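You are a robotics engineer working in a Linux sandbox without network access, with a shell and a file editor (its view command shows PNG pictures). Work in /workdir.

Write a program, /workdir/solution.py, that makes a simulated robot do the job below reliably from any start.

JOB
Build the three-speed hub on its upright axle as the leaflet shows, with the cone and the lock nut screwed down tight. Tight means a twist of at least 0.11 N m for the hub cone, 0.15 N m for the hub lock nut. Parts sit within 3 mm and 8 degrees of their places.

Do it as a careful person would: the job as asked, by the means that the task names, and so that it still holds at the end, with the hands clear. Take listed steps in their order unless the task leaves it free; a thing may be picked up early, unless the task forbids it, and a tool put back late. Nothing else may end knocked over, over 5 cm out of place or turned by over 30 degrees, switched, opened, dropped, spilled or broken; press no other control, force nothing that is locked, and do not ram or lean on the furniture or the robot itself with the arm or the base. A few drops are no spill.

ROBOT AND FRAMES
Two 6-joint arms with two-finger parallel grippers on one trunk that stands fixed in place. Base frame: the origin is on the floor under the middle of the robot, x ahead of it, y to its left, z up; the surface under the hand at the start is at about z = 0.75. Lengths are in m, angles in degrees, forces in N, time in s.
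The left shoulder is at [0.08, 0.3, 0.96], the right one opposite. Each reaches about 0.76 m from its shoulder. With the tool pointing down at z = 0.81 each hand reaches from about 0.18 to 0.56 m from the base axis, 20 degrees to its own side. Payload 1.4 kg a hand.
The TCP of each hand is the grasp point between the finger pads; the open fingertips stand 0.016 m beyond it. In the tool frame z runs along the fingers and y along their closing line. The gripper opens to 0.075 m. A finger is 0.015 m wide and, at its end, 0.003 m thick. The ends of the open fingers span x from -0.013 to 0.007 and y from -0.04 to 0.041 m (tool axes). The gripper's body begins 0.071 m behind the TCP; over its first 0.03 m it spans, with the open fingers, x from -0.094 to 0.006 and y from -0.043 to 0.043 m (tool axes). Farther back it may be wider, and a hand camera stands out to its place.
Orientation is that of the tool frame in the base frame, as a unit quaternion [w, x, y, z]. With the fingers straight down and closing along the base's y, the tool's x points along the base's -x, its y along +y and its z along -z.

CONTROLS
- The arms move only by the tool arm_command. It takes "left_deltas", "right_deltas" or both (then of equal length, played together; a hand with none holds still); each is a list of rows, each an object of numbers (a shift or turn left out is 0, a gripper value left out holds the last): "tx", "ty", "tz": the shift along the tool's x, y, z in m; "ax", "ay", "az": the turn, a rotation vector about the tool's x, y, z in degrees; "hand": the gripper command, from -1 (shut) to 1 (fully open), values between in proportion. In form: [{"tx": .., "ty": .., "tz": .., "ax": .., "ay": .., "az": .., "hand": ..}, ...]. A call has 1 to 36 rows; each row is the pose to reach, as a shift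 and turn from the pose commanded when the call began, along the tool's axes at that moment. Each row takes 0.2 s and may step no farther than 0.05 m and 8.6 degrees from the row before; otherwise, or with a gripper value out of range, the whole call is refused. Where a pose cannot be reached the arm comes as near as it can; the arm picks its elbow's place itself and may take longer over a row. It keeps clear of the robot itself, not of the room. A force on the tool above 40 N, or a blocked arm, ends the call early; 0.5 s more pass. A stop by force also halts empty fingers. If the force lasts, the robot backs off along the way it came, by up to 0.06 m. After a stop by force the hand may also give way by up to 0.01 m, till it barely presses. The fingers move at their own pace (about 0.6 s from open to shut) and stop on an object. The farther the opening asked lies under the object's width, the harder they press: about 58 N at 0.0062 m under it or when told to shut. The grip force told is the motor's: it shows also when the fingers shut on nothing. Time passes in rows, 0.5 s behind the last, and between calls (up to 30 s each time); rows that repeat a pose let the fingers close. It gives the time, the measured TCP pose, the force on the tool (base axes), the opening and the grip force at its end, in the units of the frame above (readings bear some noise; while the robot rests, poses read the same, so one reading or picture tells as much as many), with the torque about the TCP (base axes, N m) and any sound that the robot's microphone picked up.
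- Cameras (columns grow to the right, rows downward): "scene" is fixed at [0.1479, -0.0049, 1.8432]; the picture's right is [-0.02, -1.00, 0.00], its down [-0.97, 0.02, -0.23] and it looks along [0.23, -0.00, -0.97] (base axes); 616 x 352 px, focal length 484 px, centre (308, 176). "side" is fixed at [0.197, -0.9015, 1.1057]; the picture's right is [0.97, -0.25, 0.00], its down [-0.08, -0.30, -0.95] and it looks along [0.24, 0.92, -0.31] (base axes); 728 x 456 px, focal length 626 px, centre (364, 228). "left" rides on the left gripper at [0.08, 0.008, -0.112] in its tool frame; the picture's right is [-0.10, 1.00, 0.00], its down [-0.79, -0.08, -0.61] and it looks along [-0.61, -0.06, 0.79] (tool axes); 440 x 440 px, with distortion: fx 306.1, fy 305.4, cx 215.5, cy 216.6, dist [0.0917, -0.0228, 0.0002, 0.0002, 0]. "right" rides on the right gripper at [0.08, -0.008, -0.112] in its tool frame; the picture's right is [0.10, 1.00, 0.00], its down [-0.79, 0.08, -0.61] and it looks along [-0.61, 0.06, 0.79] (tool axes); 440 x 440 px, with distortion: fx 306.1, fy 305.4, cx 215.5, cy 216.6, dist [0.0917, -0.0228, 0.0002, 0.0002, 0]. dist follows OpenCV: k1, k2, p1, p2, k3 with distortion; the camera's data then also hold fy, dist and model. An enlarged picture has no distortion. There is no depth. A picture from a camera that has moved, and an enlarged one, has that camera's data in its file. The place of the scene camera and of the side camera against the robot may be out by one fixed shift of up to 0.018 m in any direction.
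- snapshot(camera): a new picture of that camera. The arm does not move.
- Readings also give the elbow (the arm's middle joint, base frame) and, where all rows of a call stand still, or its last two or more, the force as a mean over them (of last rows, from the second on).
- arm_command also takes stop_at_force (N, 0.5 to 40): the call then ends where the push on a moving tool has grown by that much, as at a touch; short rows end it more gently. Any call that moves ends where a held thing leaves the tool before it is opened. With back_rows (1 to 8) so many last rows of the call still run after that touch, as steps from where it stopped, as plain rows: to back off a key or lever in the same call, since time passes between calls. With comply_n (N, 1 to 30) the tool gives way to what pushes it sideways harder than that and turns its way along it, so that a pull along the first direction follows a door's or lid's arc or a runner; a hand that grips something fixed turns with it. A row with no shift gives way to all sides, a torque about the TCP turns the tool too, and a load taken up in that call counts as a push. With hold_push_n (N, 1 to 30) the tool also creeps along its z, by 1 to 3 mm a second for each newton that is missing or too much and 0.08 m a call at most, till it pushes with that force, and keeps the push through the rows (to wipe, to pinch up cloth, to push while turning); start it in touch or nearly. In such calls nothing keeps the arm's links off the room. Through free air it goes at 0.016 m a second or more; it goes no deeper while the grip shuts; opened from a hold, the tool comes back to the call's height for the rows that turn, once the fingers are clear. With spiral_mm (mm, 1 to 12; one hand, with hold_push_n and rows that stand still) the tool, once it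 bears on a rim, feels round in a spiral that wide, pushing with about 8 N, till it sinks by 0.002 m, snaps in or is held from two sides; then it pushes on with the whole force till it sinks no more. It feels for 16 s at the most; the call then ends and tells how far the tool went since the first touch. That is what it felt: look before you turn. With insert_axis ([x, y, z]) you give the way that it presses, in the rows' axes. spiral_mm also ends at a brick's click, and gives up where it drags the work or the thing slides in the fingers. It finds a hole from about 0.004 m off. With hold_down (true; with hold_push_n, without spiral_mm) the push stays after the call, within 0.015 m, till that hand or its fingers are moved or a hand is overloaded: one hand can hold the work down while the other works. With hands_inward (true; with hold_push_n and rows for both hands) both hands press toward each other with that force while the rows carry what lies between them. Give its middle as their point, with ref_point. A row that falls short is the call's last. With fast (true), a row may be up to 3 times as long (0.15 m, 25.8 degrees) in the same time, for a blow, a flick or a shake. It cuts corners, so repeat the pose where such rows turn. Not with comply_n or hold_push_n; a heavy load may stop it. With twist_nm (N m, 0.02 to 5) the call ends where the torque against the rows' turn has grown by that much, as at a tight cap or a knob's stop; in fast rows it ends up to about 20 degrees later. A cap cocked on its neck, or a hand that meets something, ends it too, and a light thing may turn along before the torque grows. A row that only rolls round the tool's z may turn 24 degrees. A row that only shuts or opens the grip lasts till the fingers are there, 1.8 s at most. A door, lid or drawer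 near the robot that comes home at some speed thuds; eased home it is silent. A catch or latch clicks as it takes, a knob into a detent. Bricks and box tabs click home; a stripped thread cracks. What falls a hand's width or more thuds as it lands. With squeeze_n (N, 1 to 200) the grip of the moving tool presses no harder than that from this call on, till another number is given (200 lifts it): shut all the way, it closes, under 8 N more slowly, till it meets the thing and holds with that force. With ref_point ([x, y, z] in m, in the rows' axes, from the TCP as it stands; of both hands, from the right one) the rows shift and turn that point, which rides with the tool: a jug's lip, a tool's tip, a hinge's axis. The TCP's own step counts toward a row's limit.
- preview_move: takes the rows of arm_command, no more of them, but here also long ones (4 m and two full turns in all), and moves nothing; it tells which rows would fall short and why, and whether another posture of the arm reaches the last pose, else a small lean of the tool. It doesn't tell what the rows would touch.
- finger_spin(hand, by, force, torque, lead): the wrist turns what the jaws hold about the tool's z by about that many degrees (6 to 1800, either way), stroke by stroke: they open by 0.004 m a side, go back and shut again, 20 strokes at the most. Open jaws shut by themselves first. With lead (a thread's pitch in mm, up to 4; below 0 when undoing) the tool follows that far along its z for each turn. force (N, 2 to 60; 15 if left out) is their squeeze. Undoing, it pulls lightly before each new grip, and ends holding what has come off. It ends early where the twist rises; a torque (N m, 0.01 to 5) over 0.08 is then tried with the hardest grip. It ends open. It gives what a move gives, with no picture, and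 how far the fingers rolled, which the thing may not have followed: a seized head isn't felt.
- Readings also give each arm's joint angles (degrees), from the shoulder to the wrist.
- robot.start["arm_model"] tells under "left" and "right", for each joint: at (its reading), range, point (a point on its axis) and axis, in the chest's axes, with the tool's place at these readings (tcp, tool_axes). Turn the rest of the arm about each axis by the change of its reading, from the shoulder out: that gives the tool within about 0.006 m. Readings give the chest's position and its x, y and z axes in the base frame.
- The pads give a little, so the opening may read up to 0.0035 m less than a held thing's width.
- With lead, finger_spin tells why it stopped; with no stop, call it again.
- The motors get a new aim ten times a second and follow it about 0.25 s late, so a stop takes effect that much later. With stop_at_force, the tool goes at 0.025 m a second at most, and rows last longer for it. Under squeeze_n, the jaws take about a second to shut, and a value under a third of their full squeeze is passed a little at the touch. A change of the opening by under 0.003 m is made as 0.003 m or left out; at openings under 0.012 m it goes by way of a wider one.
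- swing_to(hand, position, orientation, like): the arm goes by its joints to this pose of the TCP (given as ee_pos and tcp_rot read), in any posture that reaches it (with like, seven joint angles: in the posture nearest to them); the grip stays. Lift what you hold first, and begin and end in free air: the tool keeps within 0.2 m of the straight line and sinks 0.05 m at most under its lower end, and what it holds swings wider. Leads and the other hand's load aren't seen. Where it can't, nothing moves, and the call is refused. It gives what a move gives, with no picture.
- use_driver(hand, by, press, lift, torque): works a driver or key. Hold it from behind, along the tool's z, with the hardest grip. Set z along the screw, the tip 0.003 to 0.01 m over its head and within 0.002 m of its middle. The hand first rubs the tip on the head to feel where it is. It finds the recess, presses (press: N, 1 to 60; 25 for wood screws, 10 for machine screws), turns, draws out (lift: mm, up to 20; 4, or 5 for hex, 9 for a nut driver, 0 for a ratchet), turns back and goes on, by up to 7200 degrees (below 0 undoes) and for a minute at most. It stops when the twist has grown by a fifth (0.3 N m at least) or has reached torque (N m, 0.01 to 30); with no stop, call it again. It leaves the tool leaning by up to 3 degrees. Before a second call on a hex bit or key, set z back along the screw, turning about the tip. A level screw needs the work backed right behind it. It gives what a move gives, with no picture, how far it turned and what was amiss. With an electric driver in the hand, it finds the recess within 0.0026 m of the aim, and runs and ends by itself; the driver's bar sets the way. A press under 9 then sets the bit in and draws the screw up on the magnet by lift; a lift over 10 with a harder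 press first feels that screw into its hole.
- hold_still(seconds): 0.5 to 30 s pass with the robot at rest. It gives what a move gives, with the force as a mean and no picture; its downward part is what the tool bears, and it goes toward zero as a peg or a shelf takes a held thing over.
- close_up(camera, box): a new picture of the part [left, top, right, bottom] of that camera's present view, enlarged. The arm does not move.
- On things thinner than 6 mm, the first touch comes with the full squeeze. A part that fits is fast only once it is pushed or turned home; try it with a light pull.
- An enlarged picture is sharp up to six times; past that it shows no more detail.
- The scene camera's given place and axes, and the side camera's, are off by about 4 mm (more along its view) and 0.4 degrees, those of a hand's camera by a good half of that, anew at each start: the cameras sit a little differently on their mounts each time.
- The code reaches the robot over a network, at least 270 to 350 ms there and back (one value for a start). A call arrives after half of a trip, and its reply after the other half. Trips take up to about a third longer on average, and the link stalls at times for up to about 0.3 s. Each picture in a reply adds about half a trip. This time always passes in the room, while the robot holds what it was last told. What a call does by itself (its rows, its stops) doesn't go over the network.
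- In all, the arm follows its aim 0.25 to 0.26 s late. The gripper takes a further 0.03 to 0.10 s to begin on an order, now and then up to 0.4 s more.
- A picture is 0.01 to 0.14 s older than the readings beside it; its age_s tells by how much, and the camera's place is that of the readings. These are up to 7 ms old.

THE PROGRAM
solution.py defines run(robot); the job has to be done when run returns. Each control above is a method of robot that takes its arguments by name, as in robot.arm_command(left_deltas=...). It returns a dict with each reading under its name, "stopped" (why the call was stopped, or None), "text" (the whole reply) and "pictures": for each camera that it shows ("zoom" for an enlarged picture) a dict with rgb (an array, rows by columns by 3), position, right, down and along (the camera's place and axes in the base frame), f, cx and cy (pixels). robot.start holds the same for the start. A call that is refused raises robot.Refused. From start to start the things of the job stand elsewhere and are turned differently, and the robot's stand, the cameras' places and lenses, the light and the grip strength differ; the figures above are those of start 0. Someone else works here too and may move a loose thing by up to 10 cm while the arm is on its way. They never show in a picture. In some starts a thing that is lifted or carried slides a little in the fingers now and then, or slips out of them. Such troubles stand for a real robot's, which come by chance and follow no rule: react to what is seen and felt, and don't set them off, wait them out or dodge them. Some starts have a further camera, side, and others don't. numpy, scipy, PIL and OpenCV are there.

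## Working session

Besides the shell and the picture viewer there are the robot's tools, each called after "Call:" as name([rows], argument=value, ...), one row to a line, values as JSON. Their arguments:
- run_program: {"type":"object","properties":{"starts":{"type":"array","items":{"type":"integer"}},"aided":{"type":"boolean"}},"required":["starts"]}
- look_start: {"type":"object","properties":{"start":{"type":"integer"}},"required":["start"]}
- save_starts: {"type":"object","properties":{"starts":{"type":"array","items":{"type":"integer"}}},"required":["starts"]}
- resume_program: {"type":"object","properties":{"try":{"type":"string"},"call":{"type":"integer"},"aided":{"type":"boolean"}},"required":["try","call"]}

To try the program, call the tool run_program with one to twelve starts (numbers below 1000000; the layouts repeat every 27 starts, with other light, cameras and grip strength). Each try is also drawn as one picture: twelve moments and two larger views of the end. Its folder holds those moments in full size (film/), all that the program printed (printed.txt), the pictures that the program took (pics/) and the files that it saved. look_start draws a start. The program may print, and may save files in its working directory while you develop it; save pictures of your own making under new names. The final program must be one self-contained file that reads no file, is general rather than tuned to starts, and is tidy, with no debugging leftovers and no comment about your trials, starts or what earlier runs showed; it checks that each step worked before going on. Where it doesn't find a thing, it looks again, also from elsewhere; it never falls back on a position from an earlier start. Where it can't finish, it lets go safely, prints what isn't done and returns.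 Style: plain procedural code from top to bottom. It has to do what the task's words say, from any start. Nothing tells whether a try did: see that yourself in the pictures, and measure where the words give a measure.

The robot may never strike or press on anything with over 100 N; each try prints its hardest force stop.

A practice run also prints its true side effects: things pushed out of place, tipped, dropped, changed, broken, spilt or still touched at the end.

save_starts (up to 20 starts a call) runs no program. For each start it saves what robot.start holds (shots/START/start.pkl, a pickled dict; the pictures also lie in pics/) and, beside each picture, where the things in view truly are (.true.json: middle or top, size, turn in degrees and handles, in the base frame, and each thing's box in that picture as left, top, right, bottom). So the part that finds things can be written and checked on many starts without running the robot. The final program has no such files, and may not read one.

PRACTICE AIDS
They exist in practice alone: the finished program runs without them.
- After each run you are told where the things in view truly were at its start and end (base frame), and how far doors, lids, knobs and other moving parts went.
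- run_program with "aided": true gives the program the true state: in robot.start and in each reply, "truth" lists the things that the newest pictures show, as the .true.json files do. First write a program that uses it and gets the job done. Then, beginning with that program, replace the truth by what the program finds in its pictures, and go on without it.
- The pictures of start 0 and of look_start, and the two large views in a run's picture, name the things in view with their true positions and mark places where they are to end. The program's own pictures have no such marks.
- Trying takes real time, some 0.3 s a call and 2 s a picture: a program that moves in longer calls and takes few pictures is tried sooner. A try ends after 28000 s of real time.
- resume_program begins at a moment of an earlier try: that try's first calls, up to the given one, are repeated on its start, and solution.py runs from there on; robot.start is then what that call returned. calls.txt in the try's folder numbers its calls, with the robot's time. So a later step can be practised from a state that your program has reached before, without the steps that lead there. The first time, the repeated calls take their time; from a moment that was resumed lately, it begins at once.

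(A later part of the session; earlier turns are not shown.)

```bash
cd /workdir && cat src/c_vision.py src/d_arm.py
```

```text
# ---------------------------------------------------------------- pictures

NARROWING = (1.0, 0.5, 0.25, 0.12)


def make_view(picture):
    """A picture without distortion, with its lens, its stated pose and its colour gradients."""
    rgb, f, centre = picture["rgb"], picture["f"], np.array([picture["cx"], picture["cy"]]) - 0.5
    if "dist" in picture:
        lens = np.array([[f, 0, centre[0]], [0, picture["fy"], centre[1]], [0, 0, 1]])
        plain = np.array([[f, 0, centre[0]], [0, f, centre[1]], [0, 0, 1]])
        maps = cv2.initUndistortRectifyMap(lens, np.asarray(picture["dist"], float), None, plain, rgb.shape[1::-1], cv2.CV_32FC1)
        rgb = cv2.remap(rgb, *maps, cv2.INTER_LINEAR, borderMode=cv2.BORDER_REPLICATE)
    stated = np.eye(4)
    stated[:3, :3] = Rotation.from_matrix(np.c_[picture["right"], picture["down"], picture["along"]]).as_matrix()
    stated[:3, 3] = np.asarray(picture["position"]) * 1000
    tone = np.log(cv2.GaussianBlur(rgb.astype(np.float32), (0, 0), 0.9) + 20)
    grey = tone.mean(2, keepdims=True)
    tone = grey + 2.0 * (tone - grey)
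    slopes = [cv2.Sobel(tone, cv2.CV_32F, *d, ksize=3) / 8 for d in ((1, 0), (0, 1))]
    tensor = np.dstack([(slopes[0] * slopes[0]).mean(2), (slopes[0] * slopes[1]).mean(2), (slopes[1] * slopes[1]).mean(2)])
    return SimpleNamespace(rgb=rgb, f=f, centre=centre, stated=stated, tensor=tensor)


def to_pixels(view, points):
    """Pixels of points given in the camera's frame."""
    return points[..., :2] / np.maximum(points[..., 2:], 1.0) * view.f + view.centre


def to_rays(view, pixels):
    flat = (np.asarray(pixels, float) - view.centre) / view.f
    return np.concatenate([flat, np.ones(flat.shape[:-1] + (1,))], -1)


def sample(image, pixels):
    pixels = pixels.astype(np.float32)
    return cv2.remap(image, pixels[..., 0], pixels[..., 1], cv2.INTER_LINEAR, borderValue=0)


def edge_strength(view, pixels, normals):
    """0 to 1: how clearly an edge runs across the normals at the pixels (points by samples)."""
    xx, xy, yy = np.moveaxis(sample(view.tensor, pixels), -1, 0)
    nx, ny = normals[:, :1].astype(np.float32), normals[:, 1:].astype(np.float32)
    across = xx * nx * nx + 2 * xy * nx * ny + yy * ny * ny
    return np.sqrt(np.maximum(across - 3 * (xx + yy - across), 0))


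def covered(screen, points, eye):
    """Which points are out of sight behind a screen: a shape, or a tuple of convex solids."""
    if isinstance(screen, tuple):
        return np.any([behind(solid, points, eye) for solid in screen], 0)
    return hidden(screen, points, eye)


def visible_edges(view, shape, T, screens=(), gap=3.0):
    """Edge points of a shape at pose T (camera frame) that are in the picture and behind none of the screens."""
    eye = inverse(T)[:3, 3]
    depth = max(apply(T, (0, 0, (shape[0]["low"] + shape[-1]["high"]) / 2))[2], 50)
    points, directions = edge_points(shape, eye, gap * depth / view.f)
    pixels = to_pixels(view, apply(T, points))
    keep = ((pixels > 3) & (pixels < np.array(view.rgb.shape[1::-1]) - 4)).all(1)
    points, directions = points[keep], directions[keep]
    for screen, S in ((shape, T),) + tuple(screens):
        keep = ~covered(screen, apply(inverse(S) @ T, points), inverse(S)[:3, 3])
        points, directions = points[keep], directions[keep]
    return points, directions


def trace(view, T, points, directions):
    """Pixels and unit normals of edge points."""
    pixels = to_pixels(view, apply(T, points))
    along = unit(to_pixels(view, apply(T, points + 0.01 * directions)) - pixels)
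    return pixels, np.c_[-along[:, 1], along[:, 0]]


def best_shift(view, pixels, normals, reach):
    """The shift in the picture, within reach pixels, that lays the edge points best on edges."""
    keep = np.linspace(0, len(pixels) - 1, min(len(pixels), 300)).astype(int)
    step = max(1.0, reach / 24)
    grid = np.arange(-reach, reach + step / 2, step)
    shifts = np.stack(np.meshgrid(grid, grid), -1).reshape(-1, 2)
    soft = SimpleNamespace(tensor=cv2.GaussianBlur(view.tensor, (0, 0), 0.6 * step))
    strength = edge_strength(soft, pixels[keep, None] + shifts, normals[keep])
    score = (strength / (strength + 0.02)).mean(0) * (1 - 0.1 * (shifts ** 2).sum(1) / reach ** 2)
    return shifts[score.argmax()], score.max()


def edge_offsets(view, pixels, normals, width):
    """For each point: how far along its normal the edges within about width pixels lie, and how clear they are."""
    along = np.arange(-np.ceil(2.5 * width) - 1, np.ceil(2.5 * width) + 1.1, 0.5)
    strength = edge_strength(view, pixels[:, None] + along[:, None] * normals[:, None], normals)
    left, mid, right = strength[:, :-2], strength[:, 1:-1], strength[:, 2:]
    peak = (mid > left) & (mid >= right)
    place = along[1:-1] + 0.25 * (right - left) / np.maximum(2 * mid - left - right, 1e-6) * peak
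    weight = peak * mid ** 2 / (mid ** 2 + 0.02 ** 2) * np.exp(-0.5 * (place / width) ** 2)
    total = weight.sum(1) + 1e-9
    return (weight * place).sum(1) / total, np.minimum(total, 1)


def fit_edges(layout, spread, start=None, widths=NARROWING):
    """Fits parameters so that shapes lie on the edges of pictures.

    layout(x) lists (view, shape, pose in the camera's frame, screens); spread is how far each parameter may be
    from zero; widths are the millimetres within which edges count, stage by stage.
    Returns the parameters, their covariance, and for each entry the share of its edges that was found.
    """
    spread = np.asarray(spread, float)
    x = np.zeros(len(spread)) if start is None else np.array(start, float)
    for stage, window in enumerate(widths):
        if stage < 2:
            edges = [visible_edges(*entry) for entry in layout(x)]
        for _ in range(4):
            entries = layout(x)
            moved = [layout(x + step) for step in np.eye(len(x)) * 1e-3]
            information, pull, found = np.diag(spread ** -2.0), -x / spread ** 2, []
            for k, ((view, _, T, _), (points, directions)) in enumerate(zip(entries, edges)):
                if len(points) < 5:
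                    found.append(0.0)
                    continue
                pixels, normals = trace(view, T, points, directions)
                width = max(1.0, window * view.f / apply(T, points.mean(0))[2])
                offsets, weight = edge_offsets(view, pixels, normals, width)
                slope = np.array([((to_pixels(view, apply(other[k][2], points)) - pixels) * normals).sum(1) for other in moved]) * 1e3
                found.append(weight.mean())
                weight = weight * 0.5 / width ** 2
                information += (slope * weight) @ slope.T
                pull += (slope * weight) @ offsets
            x = x + np.linalg.solve(information, pull)
    return x, np.linalg.inv(information), found



def locate(views, shape, guess, spread, reach=0.0, screens=(), widths=NARROWING, bare=False):
    """Fits a shape's pose in the room to views from one camera. Returns the pose and the share of its edges found.

    spread is how far the guess may be out (three shifts, three turns), reach how many millimetres to search round it.
    screens are other things, as (shape, pose in the room); unless bare, the camera's own gripper hides things too.
    """
    seen = [(view, inverse(view.eye)) for view in views]
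    covers = [[(other, back @ T) for other, T in screens] + ([] if bare else [view.hand]) for view, back in seen]
    spread, start = np.asarray(spread, float), np.zeros(6)
    if reach:
        view, back = seen[0]
        points, directions = visible_edges(view, shape, back @ guess, covers[0])
        if len(points) < 10:
            return guess, 0.0
        middle = apply(guess, points.mean(0))
        shift = best_shift(view, *trace(view, back @ guess, points, directions), reach * view.f / apply(back, middle)[2])[0]
        slope = (to_pixels(view, apply(back, middle + np.diag(spread[:3]))) - to_pixels(view, apply(back, middle))).T
        start[:3] = spread[:3] * np.linalg.lstsq(slope, shift, rcond=None)[0]
    x, _, found = fit_edges(lambda x: [(view, shape, back @ nudged(guess, x), cover) for (view, back), cover in zip(seen, covers)],
                            spread, start, widths)
    return nudged(guess, x), float(np.mean(found))


def tints(view, blur=1.0):
    """For each pixel: log red over green, log green over blue, and log green."""
    tone = np.log(cv2.GaussianBlur(view.rgb.astype(np.float32), (0, 0), blur) + 6)
    return np.dstack([tone[..., 0] - tone[..., 1], tone[..., 1] - tone[..., 2], tone[..., 1]])


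def on_level(view, pixels, height):
    """Where the rays through pixels meet a level plane."""
    rays = to_rays(view, pixels) @ view.eye[:3, :3].T
    return view.eye[:3, 3] + rays * (height - view.eye[2, 3]) / np.minimum(rays[..., 2:], -1e-3)
# ---------------------------------------------------------------- the arms

JOINTS = [0, 1, 3, 4, 5, 6]
WIDEST = 75.0
# An arm's flaws: six joint offsets, two sag factors, its base's shift and tilt, its hand's shift and turn.
USUAL_FLAWS = np.r_[np.zeros(6), 1, 1, np.zeros(5), 1.5, 0, 2.3, np.zeros(3)]
FLAW_SPREAD = np.r_[1, 1, 1, 1.5, 2.5, 2.5, 0.3, 0.3, 2.5, 2.5, 2.5, 0.8, 0.8, 1, 1, 1, 0.3, 0.3, 0.3]
SAG = np.array([(0, 1.6, 1.5, 0, 0, 0), (0, 0, 0, 4.4, 4.4, 0)]) / 1000  # degrees per mm of lever: arm, wrist


def tool_pose(place, yaw, pitch):
    """The fingers close level and point down, leaning by pitch toward the heading yaw."""
    return pose(place) @ spin(yaw) @ pose(turn=(0, 180 - pitch, 0))


def pitch_of(T):
    return np.degrees(np.arctan2(T[:3, 2] @ toward(yaw_of(T)), -T[2, 2]))


def make_arm(robot, side):
    model = robot.start["arm_model"][side]
    chest = np.eye(4)
    chest[:3, :3], chest[:3, 3] = np.transpose(robot.start["chest axes"]), np.multiply(robot.start["chest position"], 1000)
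    home = pose(np.multiply(model["tcp"], 1000), Rotation.from_matrix(np.transpose(model["tool_axes"])).as_rotvec(degrees=True))
    arm = SimpleNamespace(robot=robot, side=side, outward=1 if side == "left" else -1, home=chest @ home,
                          rest=np.array(model["at"])[JOINTS], limits=np.array(model["range"])[JOINTS],
                          points=apply(chest, np.array(model["point"])[JOINTS] * 1000),
                          axes=unit(np.array(model["axis"])[JOINTS]) @ chest[:3, :3].T,
                          flaws=USUAL_FLAWS, opening=WIDEST, width=WIDEST, held=None, grip=None, adrift=True,
                          bias=np.eye(4), post=None)
    arm.stated_mount = inverse(arm.home) @ make_view(robot.start["pictures"][side]).stated
    arm.mount = arm.stated_mount.copy()
    arm.read = arm.command = arm.home
    arm.aim = true_pose(arm, arm.home)
    return arm


def forward(arm, joints):
    """The tool's pose at these joint angles, and its change for each joint (per radian)."""
    turns = Rotation.from_rotvec(arm.axes * (joints - arm.rest)[:, None], degrees=True).as_matrix()
    R, t, axes, points = np.eye(3), np.zeros(3), [], []
    for turn, axis, point in zip(turns, arm.axes, arm.points):
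        axes.append(R @ axis)
        points.append(R @ point + t)
        R = R @ turn
        t = points[-1] - R @ point
    T = np.eye(4)
    T[:3, :3], T[:3, 3] = R @ arm.home[:3, :3], R @ arm.home[:3, 3] + t
    return T, np.c_[np.cross(axes, T[:3, 3] - np.array(points)), axes].T


def room_left(arm, joints):
    """How many degrees the joints are from the nearest limit or from a straight elbow."""
    return min((joints - arm.limits[:, 0]).min(), (arm.limits[:, 1] - joints).min(), joints[2] - 22)


def solve_joints(arm, T, joints=None):
    """Joint angles for a tool pose, and their room to the limits (below 0: out of reach)."""
    joints = np.r_[bearing(arm, T[:3, 3]), arm.rest[1:]] if joints is None else joints.copy()
    scale = np.r_[np.full(3, 0.005), np.ones(3)]
    for _ in range(25):
        now, slopes = forward(arm, joints)
        error = np.r_[T[:3, 3] - now[:3, 3], cv2.Rodrigues(T[:3, :3] @ now[:3, :3].T)[0].ravel()] * scale
        if np.abs(error).max() < 2e-5:
            return joints, room_left(arm, joints)
        slopes = slopes * scale[:, None]
        step = np.degrees(slopes.T @ np.linalg.solve(slopes @ slopes.T + 1e-5 * np.eye(6), error))
        joints += step * min(1, 25 / np.abs(step).max())
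    return joints, -90.0


def bend(arm, joints, flaws):
    """How far the joints truly are from their readings: fixed offsets and the sag under the arm's weight."""
    T, slopes = forward(arm, joints)
    levers = slopes[2] + np.cross(slopes[3:].T, T[:3, :3] @ (-35, 0, -90))[:, 2]
    return flaws[:6] - flaws[6:8] @ SAG * levers


def end_flaws(arm, flaws):
    return pose(arm.points[0] + flaws[8:11], (*flaws[11:13], 0)) @ pose(-arm.points[0]), pose(flaws[13:16], flaws[16:])


def flawed_pose(arm, joints, flaws):
    base, hand = end_flaws(arm, flaws)
    return base @ forward(arm, joints + bend(arm, joints, flaws))[0] @ hand


def true_pose(arm, read):
    return flawed_pose(arm, solve_joints(arm, read)[0], arm.flaws)


def command_for(arm, T, near=None):
    """The pose to command so that the tool truly gets to T, with its joint angles and their room to the limits."""
    base, hand = end_flaws(arm, arm.flaws)
    joints, spare = solve_joints(arm, inverse(base) @ T @ inverse(hand), near)
    told = joints - bend(arm, joints - bend(arm, joints, arm.flaws), arm.flaws)
    return forward(arm, told)[0], joints, min(spare, room_left(arm, told))


def reaches(arm, T, margin=3.0):
    return command_for(arm, T)[2] >= margin


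def bearing(arm, point):
    return heading(np.subtract(point[:2], arm.points[0, :2]))


def extent(arm, point):
    return np.linalg.norm(np.subtract(point[:2], arm.points[0, :2]))


def take_readings(arm, reply):
    w, x, y, z = reply[arm.side + "_tcp_rot"]
    arm.read = pose(np.multiply(reply[arm.side + "_ee_pos"], 1000), Rotation.from_quat([x, y, z, w]).as_rotvec(degrees=True))
    arm.width = reply[arm.side + "_width"] * 1000
    arm.reply = reply


def tool_now(arm):
    return true_pose(arm, arm.read)


def between(arm, A, B, step=30.0, turn=6.0):
    """Poses from A (left out) to B, on an arc round the arm's base."""
    base = pose(arm.points[0])
    angles = bearing(arm, A[:3, 3]), bearing(arm, B[:3, 3])
    first, last = (spin(-angle) @ inverse(base) @ T for angle, T in zip(angles, (A, B)))
    change, swing = difference(last, first), angles[1] - angles[0]
    length = np.hypot(np.linalg.norm(change[:3]), np.radians(swing) * max(extent(arm, A[:3, 3]), extent(arm, B[:3, 3])))
    count = int(np.ceil(max(length / step, (np.linalg.norm(change[3:]) + abs(swing)) / turn, 1)))
    return [base @ spin(angles[0] + swing * share) @ nudged(first, change * share) for share in np.arange(1, count + 1) / count]


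def follow(arm, poses, opening=None, **options):
    """Runs the tool through true poses, a row each. Tells whether it got to the end unstopped."""
    joints = None
    for first in range(0, len(poses), 36):
        rows = []
        for T in poses[first:first + 36]:
            command, joints, _ = command_for(arm, T, joints)
            step = inverse(arm.command) @ command
            rows.append(dict(zip(("tx", "ty", "tz", "ax", "ay", "az"), np.r_[step[:3, 3] / 1000, turn_of(step)].tolist())))
            if opening is not None:
                rows[-1]["hand"] = float(np.clip(2 * opening / WIDEST - 1, -1, 1))
        try:
            reply = arm.robot.arm_command(**{arm.side + "_deltas": rows}, **options)
        except arm.robot.Refused as refusal:
            raise Trouble(f"the {arm.side} arm refused a move: {refusal}") from refusal
        take_readings(arm, reply)
        arm.opening = arm.opening if opening is None else opening
        if reply["stopped"] or "out of reach" in reply["text"]:
            arm.command, arm.aim, arm.adrift = arm.read, tool_now(arm), True
            return False
        arm.command, arm.aim = command, T
    return True


def move(arm, goal, step=20.0, settle=2, **options):
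    return follow(arm, between(arm, arm.aim, goal, step) + [goal] * settle, **options)


def set_fingers(arm, opening, **options):
    follow(arm, [arm.aim] * 2, opening, **options)


def regain_command(arm):
    """Makes the commanded pose known exactly by naming it outright. For free air only."""
    command = command_for(arm, arm.aim)[0]
    x, y, z, w = Rotation.from_matrix(command[:3, :3]).as_quat().tolist()
    try:
        take_readings(arm, arm.robot.swing_to(hand=arm.side, position=(command[:3, 3] / 1000).tolist(), orientation=[w, x, y, z]))
        arm.command, arm.adrift = command, False
    except arm.robot.Refused:
        pass


# ---------------------------------------------------------------- the hand cameras

def placed(arm, picture):
    """A view that knows the tool's and the camera's true poses."""
    view = make_view(picture)
    view.arm, view.read = arm, view.stated @ inverse(arm.stated_mount)
    view.tool = true_pose(arm, view.read)
    view.eye = view.tool @ arm.mount
    view.hand = (gripper_solids(arm.width, 0.8), inverse(arm.mount))
    return view


def snapshot(arm):
    return placed(arm, arm.robot.snapshot(camera=arm.side)["pictures"][arm.side])


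def close_up(arm, point, field, eye=None):
    """An enlarged picture, about field millimetres wide, round a point of the room."""
    lens = arm.robot.start["pictures"][arm.side]
    size = lens["rgb"].shape[0]
    x, y, depth = apply(inverse(tool_now(arm) @ arm.mount if eye is None else eye), point)
    half = np.clip(field / 2 * lens["f"] / max(depth, 50), size / 12, size / 2)
    middle = np.array([x, y]) / max(depth, 50)
    middle = middle * (1 + lens["dist"][0] * (middle @ middle)) * lens["f"] + (lens["cx"], lens["cy"])
    middle = np.clip(middle, half, size - half)
    return placed(arm, arm.robot.close_up(camera=arm.side, box=np.r_[middle - half, middle + half].tolist())["pictures"]["zoom"])


def viewpoint(arm, point, yaw, pitch, distance, rise=-0.3):
    """The tool pose from which the camera sees a point at that distance; rise is its place in the picture's height."""
    T = tool_pose((0, 0, 0), yaw, pitch)
    return pose(point - apply(T @ arm.mount, unit(np.array([0, rise, 1.0])) * distance)) @ T
```

```bash
cd /workdir && cat src/e_room.py src/f_survey.py
```

```text
# ---------------------------------------------------------------- keeping clear of things

TABLE = 750.0
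TRUNK = [convex(box((-400, 174), (-700, 700), (0, 862)))] + [convex(prism(62, 860, 1020) + (70, y, 0)) for y in (300, -300)]
FINGER_STEPS = [(16, -7, 2.8), (-12, -24, 7.5), (-40, -42, 19), (-62, -94, 26), (-71, -94, 26)]  # z, front x, thickness
GRIPPERS = {}


def gripper_solids(width, grown=0.0):
    """The fingers, body, wrist and camera as convex solids in the tool's frame."""
    key = (round(width * 2) / 2, grown)
    if key not in GRIPPERS:
        solids = []
        for sign in (1, -1):
            levels = [box((front - grown, 6 + grown), sign * np.array([key[0] / 2 - grown, key[0] / 2 + thick + grown]), [z + grown])
                      for z, front, thick in FINGER_STEPS]
            solids += [np.r_[lower, upper] for lower, upper in zip(levels, levels[1:])]
        wide = max(45, key[0] / 2 + 26)
        solids += [box((-10, 8), (-wide, wide), (-80, -64)), box((-94, -78), (-wide, wide), (-80, -64)),
                   box((-94, 8), (-46, 46), (-101, -79)), box((-100, -10), (-42, 42), (-275, -101))]
        if not grown:
            solids += [box((-10, 80), (-14, 14), (-137, -114)), apply(pose((80, 0, -112), (0, -37.5, 0)), box((-12, 12), (-20, 20), (-22, 1)))]
        GRIPPERS[key] = tuple(convex(corners) for corners in solids)
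    return GRIPPERS[key]


def obstacles(job, arm, without=None, other_at=None):
    """Points on all that the arm has to keep clear of."""
    points = [job.fixed_points]
    points += [apply(part.pose, part.kind.studs) for part in job.parts if part.pose is not None and part is not arm.held and part is not without]
    other = other_arm(job, arm)
    for solid in gripper_solids(other.width):
        halfway = (solid.corners[:, None] + solid.corners[None])[np.triu_indices(len(solid.corners))] / 2
        points.append(apply(other.aim if other_at is None else other_at, halfway))
    return np.concatenate(points)


def other_arm(job, arm):
    return job.arms[1] if arm is job.arms[0] else job.arms[0]


def clearance(job, T, solids, points, floor=True):
    """About how far solids that ride on the tool at pose T stay from the points, the walls and the table."""
    local = apply(inverse(T), points)
    local = local[np.linalg.norm(local - (-10, 0, -90), axis=1) < 240]
    corners = apply(T, np.concatenate([solid.corners for solid in solids]))
    gaps = [distance_to(solid, local).min() for solid in solids if len(local)] + [distance_to(wall, corners).min() for wall in job.walls]
    return min(gaps + [corners[:, 2].min() - TABLE if floor else 50.0])


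def riding_solids(arm):
    load = () if arm.held is None else (convex(apply(arm.grip, prism(arm.held.kind.radius, 0, arm.held.kind.height) + (arm.held.kind.middle, 0, 0))),)
    return gripper_solids(arm.width if arm.held else max(arm.width, arm.opening)) + load


def lifted(arm, T, height, within):
    """T raised to a height and drawn in toward the arm's base as far as needed."""
    out = pose((0, 0, max(0, height - T[2, 3]))) @ T
    inward = pose(-10 * toward(bearing(arm, T[:3, 3])))
    while extent(arm, out[:3, 3]) > 150 and (extent(arm, out[:3, 3]) > within or not reaches(arm, out, 3)):
        out = inward @ out
    return out


def plan_route(job, arm, start, goal):
    """Corner poses of the lowest way to the goal that is in reach and clear, or None."""
    solids, points = riding_solids(arm), obstacles(job, arm)
    ends = [(T, clearance(job, T, solids, points)) for T in (start, goal)]
    lowest = min(start[2, 3], goal[2, 3])
    for margin in (14, 6):
        for within in (1000, 330):
            for height in [lowest] + [z for z in (830, 870, 910, 950, 990, 1030) if z > lowest + 5]:
                corners = [start, lifted(arm, start, height, within), lifted(arm, goal, height, within), goal]
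                joints = None
                for T in (T for A, B in zip(corners, corners[1:]) for T in between(arm, A, B, 10, 4)):
                    needed = min([margin] + [gap - 1.5 + 0.1 * np.linalg.norm(T[:3, 3] - end[:3, 3]) for end, gap in ends])
                    _, joints, spare = command_for(arm, T, joints)
                    if spare < 0.5 or clearance(job, T, solids, points) < needed:
                        break
                else:
                    return corners
    return None


def travel(job, arm, goal, settle=2):
    """Takes the tool to a pose through free air."""
    corners = plan_route(job, arm, arm.aim, goal)
    if corners is None:
        raise Trouble(f"the {arm.side} arm has no clear way")
    rows = []
    for A, B in zip(corners, corners[1:]):
        if np.abs(difference(A, B)).max() > 0.5:
            rows += between(arm, A, B, 25 if arm.held else 35, 7.5) + [B]
    if not follow(arm, rows + [goal] * settle):
        raise Trouble(f"the {arm.side} arm was stopped on its way: {arm.reply['stopped']}")


def parking_pose(arm):
    return tool_pose(arm.points[0] * (1, 1, 0) + (270, 0, 980), 0, 15)


def park(job, arm):
    if np.abs(difference(arm.aim, parking_pose(arm))).max() > 3:
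        travel(job, arm, parking_pose(arm), settle=1)
    if arm.adrift:
        regain_command(arm)
# ---------------------------------------------------------------- learning the arms' errors from the fingers and the stand

def grey_of(view):
    """The tint that a grey thing has in this camera, taken from the gripper's body in a whole picture."""
    return np.median(tints(view)[400:430, 150:280, :2].reshape(-1, 2), 0)


def find_fingers(arm):
    """Measures where the camera truly sits against the open fingers."""
    rims, frame = finger_rims(arm.width)
    views = [snapshot(arm)]
    views += [close_up(arm, apply(views[0].tool, (6, sign * (arm.width / 2 + 4), 2)), 50, views[0].eye) for sign in (1, -1)]
    for view in views:
        view.eye = arm.stated_mount
    spread = (3, 3, 3, 0.05, 0.05, 0.05)
    rough = locate(views[:1], rims, frame, spread, reach=5, widths=(1, 0.5), bare=True)[0]
    fine, found = locate(views[1:], rims, rough, spread, widths=(0.7, 0.35, 0.17, 0.1), bare=True)
    return frame @ inverse(fine) @ arm.stated_mount, found


def spot_stand(view, grey):
    """The middle of the stand's blue foot, roughly, or None."""
    tint = tints(view)[..., :2] - grey
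    blue = cv2.morphologyEx(((tint[..., 0] < -0.13) & (tint[..., 1] < -0.13)).astype(np.uint8), cv2.MORPH_CLOSE, np.ones((9, 9)))
    count, labels, stats, _ = cv2.connectedComponentsWithStats(blue)
    for k in 1 + np.argsort(-stats[1:count, cv2.CC_STAT_AREA])[:3]:
        points = on_level(view, np.argwhere(labels == k)[:, ::-1], TABLE + 5)
        low, high = np.percentile(points[:, :2], (1, 99), axis=0)
        if (high - low > (50, 70)).all() and (high - low < 170).all():
            return pose((*(low + high) / 2, TABLE))
    return None


def fit_flaws(job):
    """Fits both arms' flaws and the stand's place to all sightings of the stand."""
    spread = np.r_[30, 30, 1, FLAW_SPREAD, FLAW_SPREAD]

    def unpack(x):
        return pose((*job.stand[:2, 3] + x[:2], TABLE), (0, 0, x[2])), dict(zip(("right", "left"), x[3:].reshape(2, -1) + USUAL_FLAWS))

    def misfit(x):
        stand, flaws = unpack(x)
        errors = [difference(inverse(flawed_pose(arm, joints, flaws[arm.side]) @ arm.mount) @ stand, seen)
                  for arm, joints, seen in job.sightings]
        return np.r_[np.ravel(np.array(errors) / (0.7, 0.7, 0.7, 0.15, 0.15, 0.15)), x / spread]

    result = least_squares(misfit, np.zeros(len(spread)), x_scale=spread, max_nfev=4)
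    job.stand, flaws = unpack(result.x)
    for arm in job.arms:
        arm.flaws = flaws[arm.side]
        arm.aim = true_pose(arm, arm.command)
    return result.fun[:6 * len(job.sightings)].reshape(-1, 6)


def sight_stand(job, arm, reach):
    """Looks at the stand and notes where the camera sees it."""
    view = snapshot(arm)
    guess = spot_stand(view, arm.grey) if reach > 20 else job.stand
    if guess is None:
        return False
    spread = (reach, reach, reach, 3, 3, 3)
    rough, found = max((locate([view], STAND + AXLE, guess @ spin(turn), spread, reach, widths=(6, 3, 1.5, 1)) for turn in ((-3, 0, 3) if reach > 8 else (0,))),
                       key=lambda fit: fit[1])
    near = close_up(arm, apply(rough, (0, 0, 45)), 210, view.eye)
    fine, found = locate([near], STAND + AXLE, rough, spread, widths=(1.5, 0.7, 0.4))
    if found < 0.5:
        return False
    job.stand = pose((*fine[:2, 3], TABLE)) if job.stand is None else job.stand
    job.sightings.append((arm, solve_joints(arm, near.read)[0], inverse(near.eye) @ fine))
    return True


def calibrate(job):
    for arm in job.arms:
        arm.grey = grey_of(make_view(arm.robot.start["pictures"][arm.side]))
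        arm.aim = pose((0, 0, 50)) @ arm.aim
        regain_command(arm)
        park(job, arm)
    for arm in job.arms:
        fits = [find_fingers(arm)]
        for heading_off, pitch in ((32, 20), (45, 20), (20, 25), (32, 8), (32, 35)):
            place = arm.points[0] * (1, 1, 0) + 290 * toward(-arm.outward * heading_off) + (0, 0, 990)
            travel(job, arm, tool_pose(place, -arm.outward * heading_off, pitch))
            fits.append(find_fingers(arm))
            arm.mount = max(fits, key=lambda fit: fit[1])[0]
            if sight_stand(job, arm, 25):
                break
        else:
            raise Trouble("the stand is nowhere to be seen")
        fit_flaws(job)
        job.fixed_points = apply(job.stand, studs(STAND + AXLE))
        target = apply(job.stand, (0, 0, 30))
        for turn, pitch, distance in ((-30, 20, 300), (-40, 45, 300), (0, 42, 290), (35, 42, 300), (30, 20, 280), (0, 10, 330)):
            yaw = bearing(arm, target) + turn
            poses = (viewpoint(arm, target, yaw, pitch + more, distance, -0.4) for more in range(0, 30, 5))
            goal = next((T for T in poses if reaches(arm, T) and plan_route(job, arm, arm.aim, T)), None)
            if goal is not None:
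                travel(job, arm, goal)
                if sight_stand(job, arm, 12):
                    fit_flaws(job)
        park(job, arm)
```

```bash
cd /workdir && cat src/h_handle.py
```

```text
# ---------------------------------------------------------------- choosing how to hold a part

FINGER_GAP = 4.0
PITCHES = (0, 10, 20, 25, 30, 35, 40, 45, 50)
# The heights of a part's underside at which it has to be lined up on its way down, and last the height of its seat.
HEIGHTS = {LARGE_CAGE.name: (AXLE_TIP, SUN_TOP, 27.8), DRIVER.name: (AXLE_TIP, SUN_TOP, 31), BALL_RING.name: (AXLE_TIP, 56, 37),
           SPRING.name: (AXLE_TIP, SUN_TOP, 56), CLUTCH.name: (AXLE_TIP, SUN_TOP, 64), CARRIER.name: (AXLE_TIP, SUN_TOP, 72),
           PLANET.name: (99, 80), GEAR_RING.name: (AXLE_TIP, 92, 49), PLATE.name: (AXLE_TIP, 99, 92), PAWL.name: (109, 100),
           SHELL.name: (AXLE_TIP, 100, 40), SMALL_CAGE.name: (AXLE_TIP, 120), CONE.name: (AXLE_TIP, 127),
           SPACER.name: (AXLE_TIP, 138), NUT.name: (AXLE_TIP, 146)}


def hold_of(kind, grip, pitch):
    """The tool's pose in a part's frame: the pads' lowest corner at the foot of the band, the part amid the pads."""
    low, high = kind.band
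    slope, height = np.tan(np.radians(max(pitch, 1))), min(5, (high - low) / 2 + 1)
    front = min(height / slope, 13 * np.cos(np.radians(pitch)) + (height - 13 * np.sin(np.radians(pitch))) * np.tan(np.radians(30 - pitch)))
    T = tool_pose((0, 0, 0), grip, pitch)
    return pose((kind.middle, 0, low) - toward(grip) * (front - height * slope) / 2 - apply(T, (6, 0, 15))) @ T


def line_of_sight(arm):
    eye = arm.stated_mount[:3, 3]
    return convex(np.r_[box(*[(-3, 3)] * 3) + eye, box(*[(-5, 5)] * 3) + 0.3 * eye + (0, 0, 6)])


def best_grips(job, arm, part, at, pitch, grips):
    """The grips by which the arm can take a part that lies at a pose, the most natural first, with their costs."""
    points = obstacles(job, arm, part, parking_pose(other_arm(job, arm)))
    solids = gripper_solids(part.kind.width + 2 * FINGER_GAP) + (line_of_sight(arm),)
    turns = {grip: abs(wrap(heading(at[:, 0]) + grip - bearing(arm, at[:3, 3]))) for grip in grips}
    found = []
    for grip in sorted((grip for grip in grips if turns[grip] < 115), key=turns.get):
        T = at @ hold_of(part.kind, grip, pitch)
        if all(reaches(arm, raised(T, height)) for height in (0, 40)):
            gap = min(clearance(job, raised(T, height), solids, points, floor=False) for height in (0, 15, 40))
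            if gap > 2.5:
                found.append((turns[grip] / 40 + max(0, 10 - gap) / 3, grip))
    return sorted(found)


def seat_for(job, kind, yaw, grip, height):
    """A part's pose at a height over its seat, when the hand holds it by grip and heads along yaw."""
    offset = {PLANET.name: PLANET_PINS[0], PAWL.name: PAWL_PINS[0]}.get(kind.name, np.eye(4))
    return pose(job.stand[:3, 3] + (0, 0, height)) @ spin(yaw) @ pose((-np.hypot(*offset[:2, 3]), 0, 0), (0, 0, -grip))


def best_berths(job, arm, kind, pitch):
    """The headings along which the arm can bring a part to its seat, the best watched first, with their costs."""
    watcher, heights = other_arm(job, arm), HEIGHTS[kind.name]
    points, solids = obstacles(job, arm, None, watcher.post), gripper_solids(kind.width + 2 * FINGER_GAP)
    natural, found = bearing(arm, job.stand[:3, 3]), []
    for yaw in natural + np.arange(-50, 51, 10):
        poses = [seat_for(job, kind, yaw, 90, z) @ hold_of(kind, 90, pitch) for z in (heights[0] + 12, max(heights[-2] - 7, heights[-1]))]
        if all(reaches(arm, T) for T in poses) and min(clearance(job, T, solids, points) for T in poses) > (-3 if kind in (PLANET, PAWL, PLATE) else 1):
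            found.append((abs(abs(yaw - yaw_of(watcher.post)) - 55) / 20 + abs(yaw - natural) / 40, yaw))
    return sorted(found)


def choose_way(job, part, at, berths):
    """The cheapest way to take a part from a pose straight to its seat, or None."""
    kind, ways = part.kind, []
    liked = 42 if HEIGHTS[kind.name][-1] < 45 and kind is not SHELL else 30
    for arm in job.arms:
        for pitch in sorted(PITCHES, key=lambda pitch: abs(pitch - liked)):
            if (arm.side, pitch) not in berths:
                berths[arm.side, pitch] = best_berths(job, arm, kind, pitch)
            least = abs(pitch - liked) / 8 + extent(arm, at[:3, 3]) / 400
            if not berths[arm.side, pitch] or any(way.cost < least + berths[arm.side, pitch][0][0] for way in ways):
                continue
            for grip_cost, grip in best_grips(job, arm, part, at, pitch, [90] if kind is PAWL else kind.grips):
                for berth_cost, yaw in berths[arm.side, pitch]:
                    if kind is not PLATE or abs(wrap(yaw - grip - heading(fitted(job, CARRIER)[0].pose[:, 0]), 120)) <= 5:
                        ways.append(SimpleNamespace(cost=least + grip_cost + berth_cost, arm=arm, pitch=pitch, grip=grip, yaw=yaw))
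    return min(ways, key=lambda way: way.cost, default=None)


def fitted(job, kind):
    return [part for part in job.parts if part.kind is kind and part.fitted]


# ---------------------------------------------------------------- taking a part

def screens_near(job, point, *without):
    """The things round a point that may hide it, as (shape, pose)."""
    things = [(part.kind.shape, part.pose) for part in job.parts
              if part.pose is not None and all(part is not other for other in without + tuple(arm.held for arm in job.arms))]
    return [(shape, T) for shape, T in things + [(STAND + AXLE, job.stand)] if np.linalg.norm(T[:2, 3] - point[:2]) < 130]


def look_at_part(job, arm, part, reach):
    """Measures a lying part afresh with the arm's camera. Tells whether it is there."""
    kind = part.kind
    middle = apply(part.pose, (kind.middle, 0, kind.height / 2))
    view = close_up(arm, middle, np.hypot(2 * kind.radius, kind.height) + 2 * reach + 8)
    spread = (reach, reach, 1, 0.3, 0.3, 5 if kind.period else 0.01)
    seen, found = locate([view], kind.shape, part.pose, spread, reach, screens_near(job, middle, part))
    note("look", arm, view, kind, seen, found, difference(seen, part.pose))
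    if found > 0.38:
        part.pose = pose(seen[:3, 3], (0, 0, heading(seen[:, 0])))
    return found > 0.38


def look_in_hand(job, arm, spread):
    """Measures how the held part sits in the fingers. Tells whether it is there."""
    kind, tool = arm.held.kind, tool_now(arm)
    middle = apply(tool @ arm.grip, (kind.middle, 0, kind.height / 2))
    view = close_up(arm, middle, np.hypot(2 * kind.radius, kind.height) + 14)
    spread = np.array([1, 1, 1, 2, 2, 2 if kind.period else 0.01]) * spread
    seen, found = locate([view], kind.shape, view.tool @ arm.grip, spread, 2 * spread[0])
    note("hand", arm, view, kind, seen, found, difference(seen, view.tool @ arm.grip))
    if found > 0.35:
        arm.grip = inverse(view.tool) @ seen
    return found > 0.35


def steer(arm, correction, settle=3):
    """Moves the tool by a rigid correction of where it stands; half of its present lag is taken to last."""
    return move(arm, correction @ nudged(arm.aim, difference(tool_now(arm), arm.aim) / 2), settle=settle)


def take(job, arm, part, grip, pitch):
    """Picks a part up."""
    kind, hold = part.kind, hold_of(part.kind, grip, pitch)
    above = kind.height - kind.band[0] + 12
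    set_fingers(arm, kind.width + 2 * FINGER_GAP, squeeze_n=200)
    travel(job, arm, raised(part.pose @ hold, above))
    if not look_at_part(job, arm, part, 7):
        part.pose = None
        raise Trouble(f"the {kind.name} is not where it lay")
    move(arm, raised(part.pose @ hold, above - 4))
    if not move(arm, raised(part.pose @ hold, 1), step=7, settle=3):
        raise Trouble(f"the fingers met something on their way to the {kind.name}")
    for _ in range(4):
        if not look_at_part(job, arm, part, 3):
            raise Trouble(f"the {kind.name} is not between the fingers")
        error = difference(part.pose @ hold, tool_now(arm))
        note("grasp error", error)
        if np.hypot(*error[:2]) < 1.0 and abs(error[2]) < 0.9:
            break
        steer(arm, part.pose @ hold @ inverse(tool_now(arm)))
    set_fingers(arm, 0)
    note("width", arm.width, arm.reply[arm.side + "_grasp_force"])
    if not -4.5 < arm.width - kind.width < 2.5:
        raise Trouble(f"the fingers missed the {kind.name}")
    arm.held, arm.grip = part, inverse(tool_now(arm)) @ part.pose
    arm.grip[1, 3] = inverse(hold)[1, 3]
    if not move(arm, raised(arm.aim, 20), step=8) or not look_in_hand(job, arm, 1.5):
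        raise Trouble(f"the {kind.name} did not come up in the fingers")


def let_go(job, arm):
    """Opens the fingers a little and lifts them off the part."""
    part = arm.held
    part.pose, arm.held = arm.bias @ tool_now(arm) @ arm.grip, None
    set_fingers(arm, part.kind.width + 2 * FINGER_GAP)
    move(arm, raised(arm.aim, part.kind.height - part.kind.band[0] + 8), step=8, settle=0)


# ---------------------------------------------------------------- lining a part up, with the other hand's camera watching

def find_post(job, arm):
    """The pose from which the arm watches the axle without being in the way."""
    target, points = apply(job.stand, (0, 0, 100)), np.r_[job.fixed_points, apply(job.stand, SHELL.studs)]
    options = [(abs(turn) / 12 + abs(pitch - 32) / 10 + abs(distance - 400) / 35, bearing(arm, target) + turn, pitch, distance)
               for turn in range(-30, 31, 6) for pitch in (26, 32, 38, 44) for distance in (350, 375, 400, 430)]
    for _, yaw, pitch, distance in sorted(options):
        T = viewpoint(arm, target, yaw, pitch, distance, np.tan(np.radians(52.5 - pitch - 34)))
        if reaches(arm, T, 5) and clearance(job, T, gripper_solids(WIDEST), points) > 15:
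            return T
    raise Trouble(f"the {arm.side} arm has no place to watch from")


def watch(job, arm):
    """Takes the arm to its post and ties its camera to the stand."""
    if np.abs(difference(arm.aim, arm.post)).max() < 1 and arm.opening == WIDEST:
        return
    travel(job, arm, arm.post, settle=3)
    set_fingers(arm, WIDEST)
    view, worker = close_up(arm, apply(job.stand, (0, 0, 60)), 220), other_arm(job, arm)
    screens = screens_near(job, job.stand[:3, 3])[:-1] + [(gripper_solids(worker.width, 0.8), tool_now(worker))]
    seen, found = locate([view], STAND + AXLE, job.stand, (2, 2, 2, 0.2, 0.2, 0.2), 4, screens, (1.5, 0.7, 0.4))
    note("anchor", arm, view, SimpleNamespace(shape=STAND + AXLE, name="stand"), seen, found, difference(seen, job.stand))
    arm.bias = job.stand @ inverse(seen) if found > 0.4 else np.eye(4)


def measure(job, arm, base=None):
    """Sees the held part and what it goes onto (the axle, or the part base) with both cameras. Returns its pose."""
    watcher, kind = other_arm(job, arm), arm.held.kind
    focus = apply(tool_now(arm) @ arm.grip, (kind.middle, 0, kind.height / 2 - 6))
    field = max(2 * kind.radius + 18, kind.height + 32, 0 if base is None else 56)
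    own, other = close_up(arm, focus, field), close_up(watcher, focus, field + 20)
    screens = screens_near(job, focus, base)[:-1]

    def unpack(x):
        tool = pose(x[6:9]) @ arm.bias @ own.tool
        return tool, nudged(tool @ arm.grip, x[:6]), job.stand if base is None else nudged(base.pose, x[12:])

    def layout(x):
        tool, held, target = unpack(x)
        entries = []
        for view, eye in ((own, tool @ arm.mount), (other, pose(x[9:12]) @ watcher.bias @ other.eye)):
            back = inverse(eye)
            shapes = [(kind.shape, back @ held), (AXLE, back @ job.stand)] + ([] if base is None else [(base.kind.shape, back @ target)])
            covers = [(shape, back @ T) for shape, T in screens] + [view.hand] + ([] if view is own else [(own.hand[0], back @ tool)])
            entries += [(view, shape, T, covers + shapes[:k] + shapes[k + 1:]) for k, (shape, T) in enumerate(shapes)]
        return entries

    spread = np.r_[0.6, 0.6, 0.6, 1.5, 1.5, 1.5 if kind.period else 0.01, 1, 1, 1, 0.4, 0.4, 0.4, [] if base is None else (0.5, 0.5, 0.3, 0.3, 0.3, 2)]
    x, _, found = fit_edges(layout, spread)
    tool, held, target = unpack(x)
    note("measure", layout(x), x, np.array(found))
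    if found[0] < 0.3:
        raise Trouble(f"the {kind.name} is not seen in the fingers")
    arm.bias, arm.grip = tool @ inverse(own.tool), inverse(tool) @ held
    if base is not None:
        base.pose = target
    return held


def line_up(job, arm, height, tolerance, base=None, offset=None):
    """Brings the held part upright over its seat, its underside at a height. offset is the seat in the frame of base."""
    for tries in range(9):
        held = measure(job, arm, base)
        seat = job.stand if base is None else base.pose @ offset
        yaw = heading((seat if arm.held.kind in (PLATE, PAWL) else held)[:, 0])
        goal = pose((*seat[:2, 3], TABLE + height), (0, 0, yaw))
        error = difference(goal, held)
        note("line up", error)
        if np.hypot(*error[:2]) < tolerance * (1 + tries / 8) and abs(error[2]) < 1.5 and np.abs(error[3:]).max() < 1.2 * (1 + tries / 8):
            return
        steer(arm, inverse(arm.bias) @ goal @ inverse(held) @ arm.bias)
    raise Trouble(f"the {arm.held.kind.name} can't be lined up")


def held_height(arm):
    return (arm.bias @ tool_now(arm) @ arm.grip)[2, 3] - TABLE


def lower(arm, height, step):
    """Lowers the held part to a height. Returns by how much it stays above it."""
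    went = move(arm, raised(arm.aim, height - ((arm.bias @ arm.aim @ arm.grip)[2, 3] - TABLE)), step=step, settle=3)
    note("lower", height, went, held_height(arm) - height, arm.reply[arm.side + "_force"])
    return held_height(arm) - height


def deepest(job, arm, start, seat):
    """How low the held part can be brought before the hand meets the axle or the hub."""
    points, solids = obstacles(job, arm), gripper_solids(arm.held.kind.width + FINGER_GAP)
    tool = arm.bias @ tool_now(arm)
    tool = raised(tool, TABLE - (tool @ arm.grip)[2, 3])
    least = min(2.0, clearance(job, raised(tool, start), solids, points) - 0.5)
    while start > seat and clearance(job, raised(tool, start - 1), solids, points) > least:
        start -= 1
    return max(start, seat)


# ---------------------------------------------------------------- turning things about the axle

def about_axle(job, arm, angle, rise=0.0):
    """The aimed pose, turned about the axle and raised."""
    axle = pose((inverse(arm.bias) @ job.stand)[:3, 3])
    return axle @ pose((0, 0, rise), (0, 0, angle)) @ inverse(axle) @ arm.aim


def swing(job, arm, angle, rise=0.0, step=6.5, settle=1, **options):
    count = int(np.ceil(abs(angle) / step)) or 1
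    poses = [about_axle(job, arm, angle * share, rise * share) for share in np.arange(1, count + 1) / count]
    return follow(arm, poses + poses[-1:] * settle, **options)


def swing_room(job, arm, sense, most=75):
    """How far the hand can swing about the axle in one sense (1 or -1)."""
    points, solids = obstacles(job, arm), gripper_solids(arm.width + 2 * FINGER_GAP)
    least, angle = min(8, clearance(job, arm.aim, solids, points) - 1), 0
    while angle < most and reaches(arm, T := about_axle(job, arm, sense * (angle + 3)), 5) and clearance(job, T, solids, points) > least:
        angle += 3
    return angle
```

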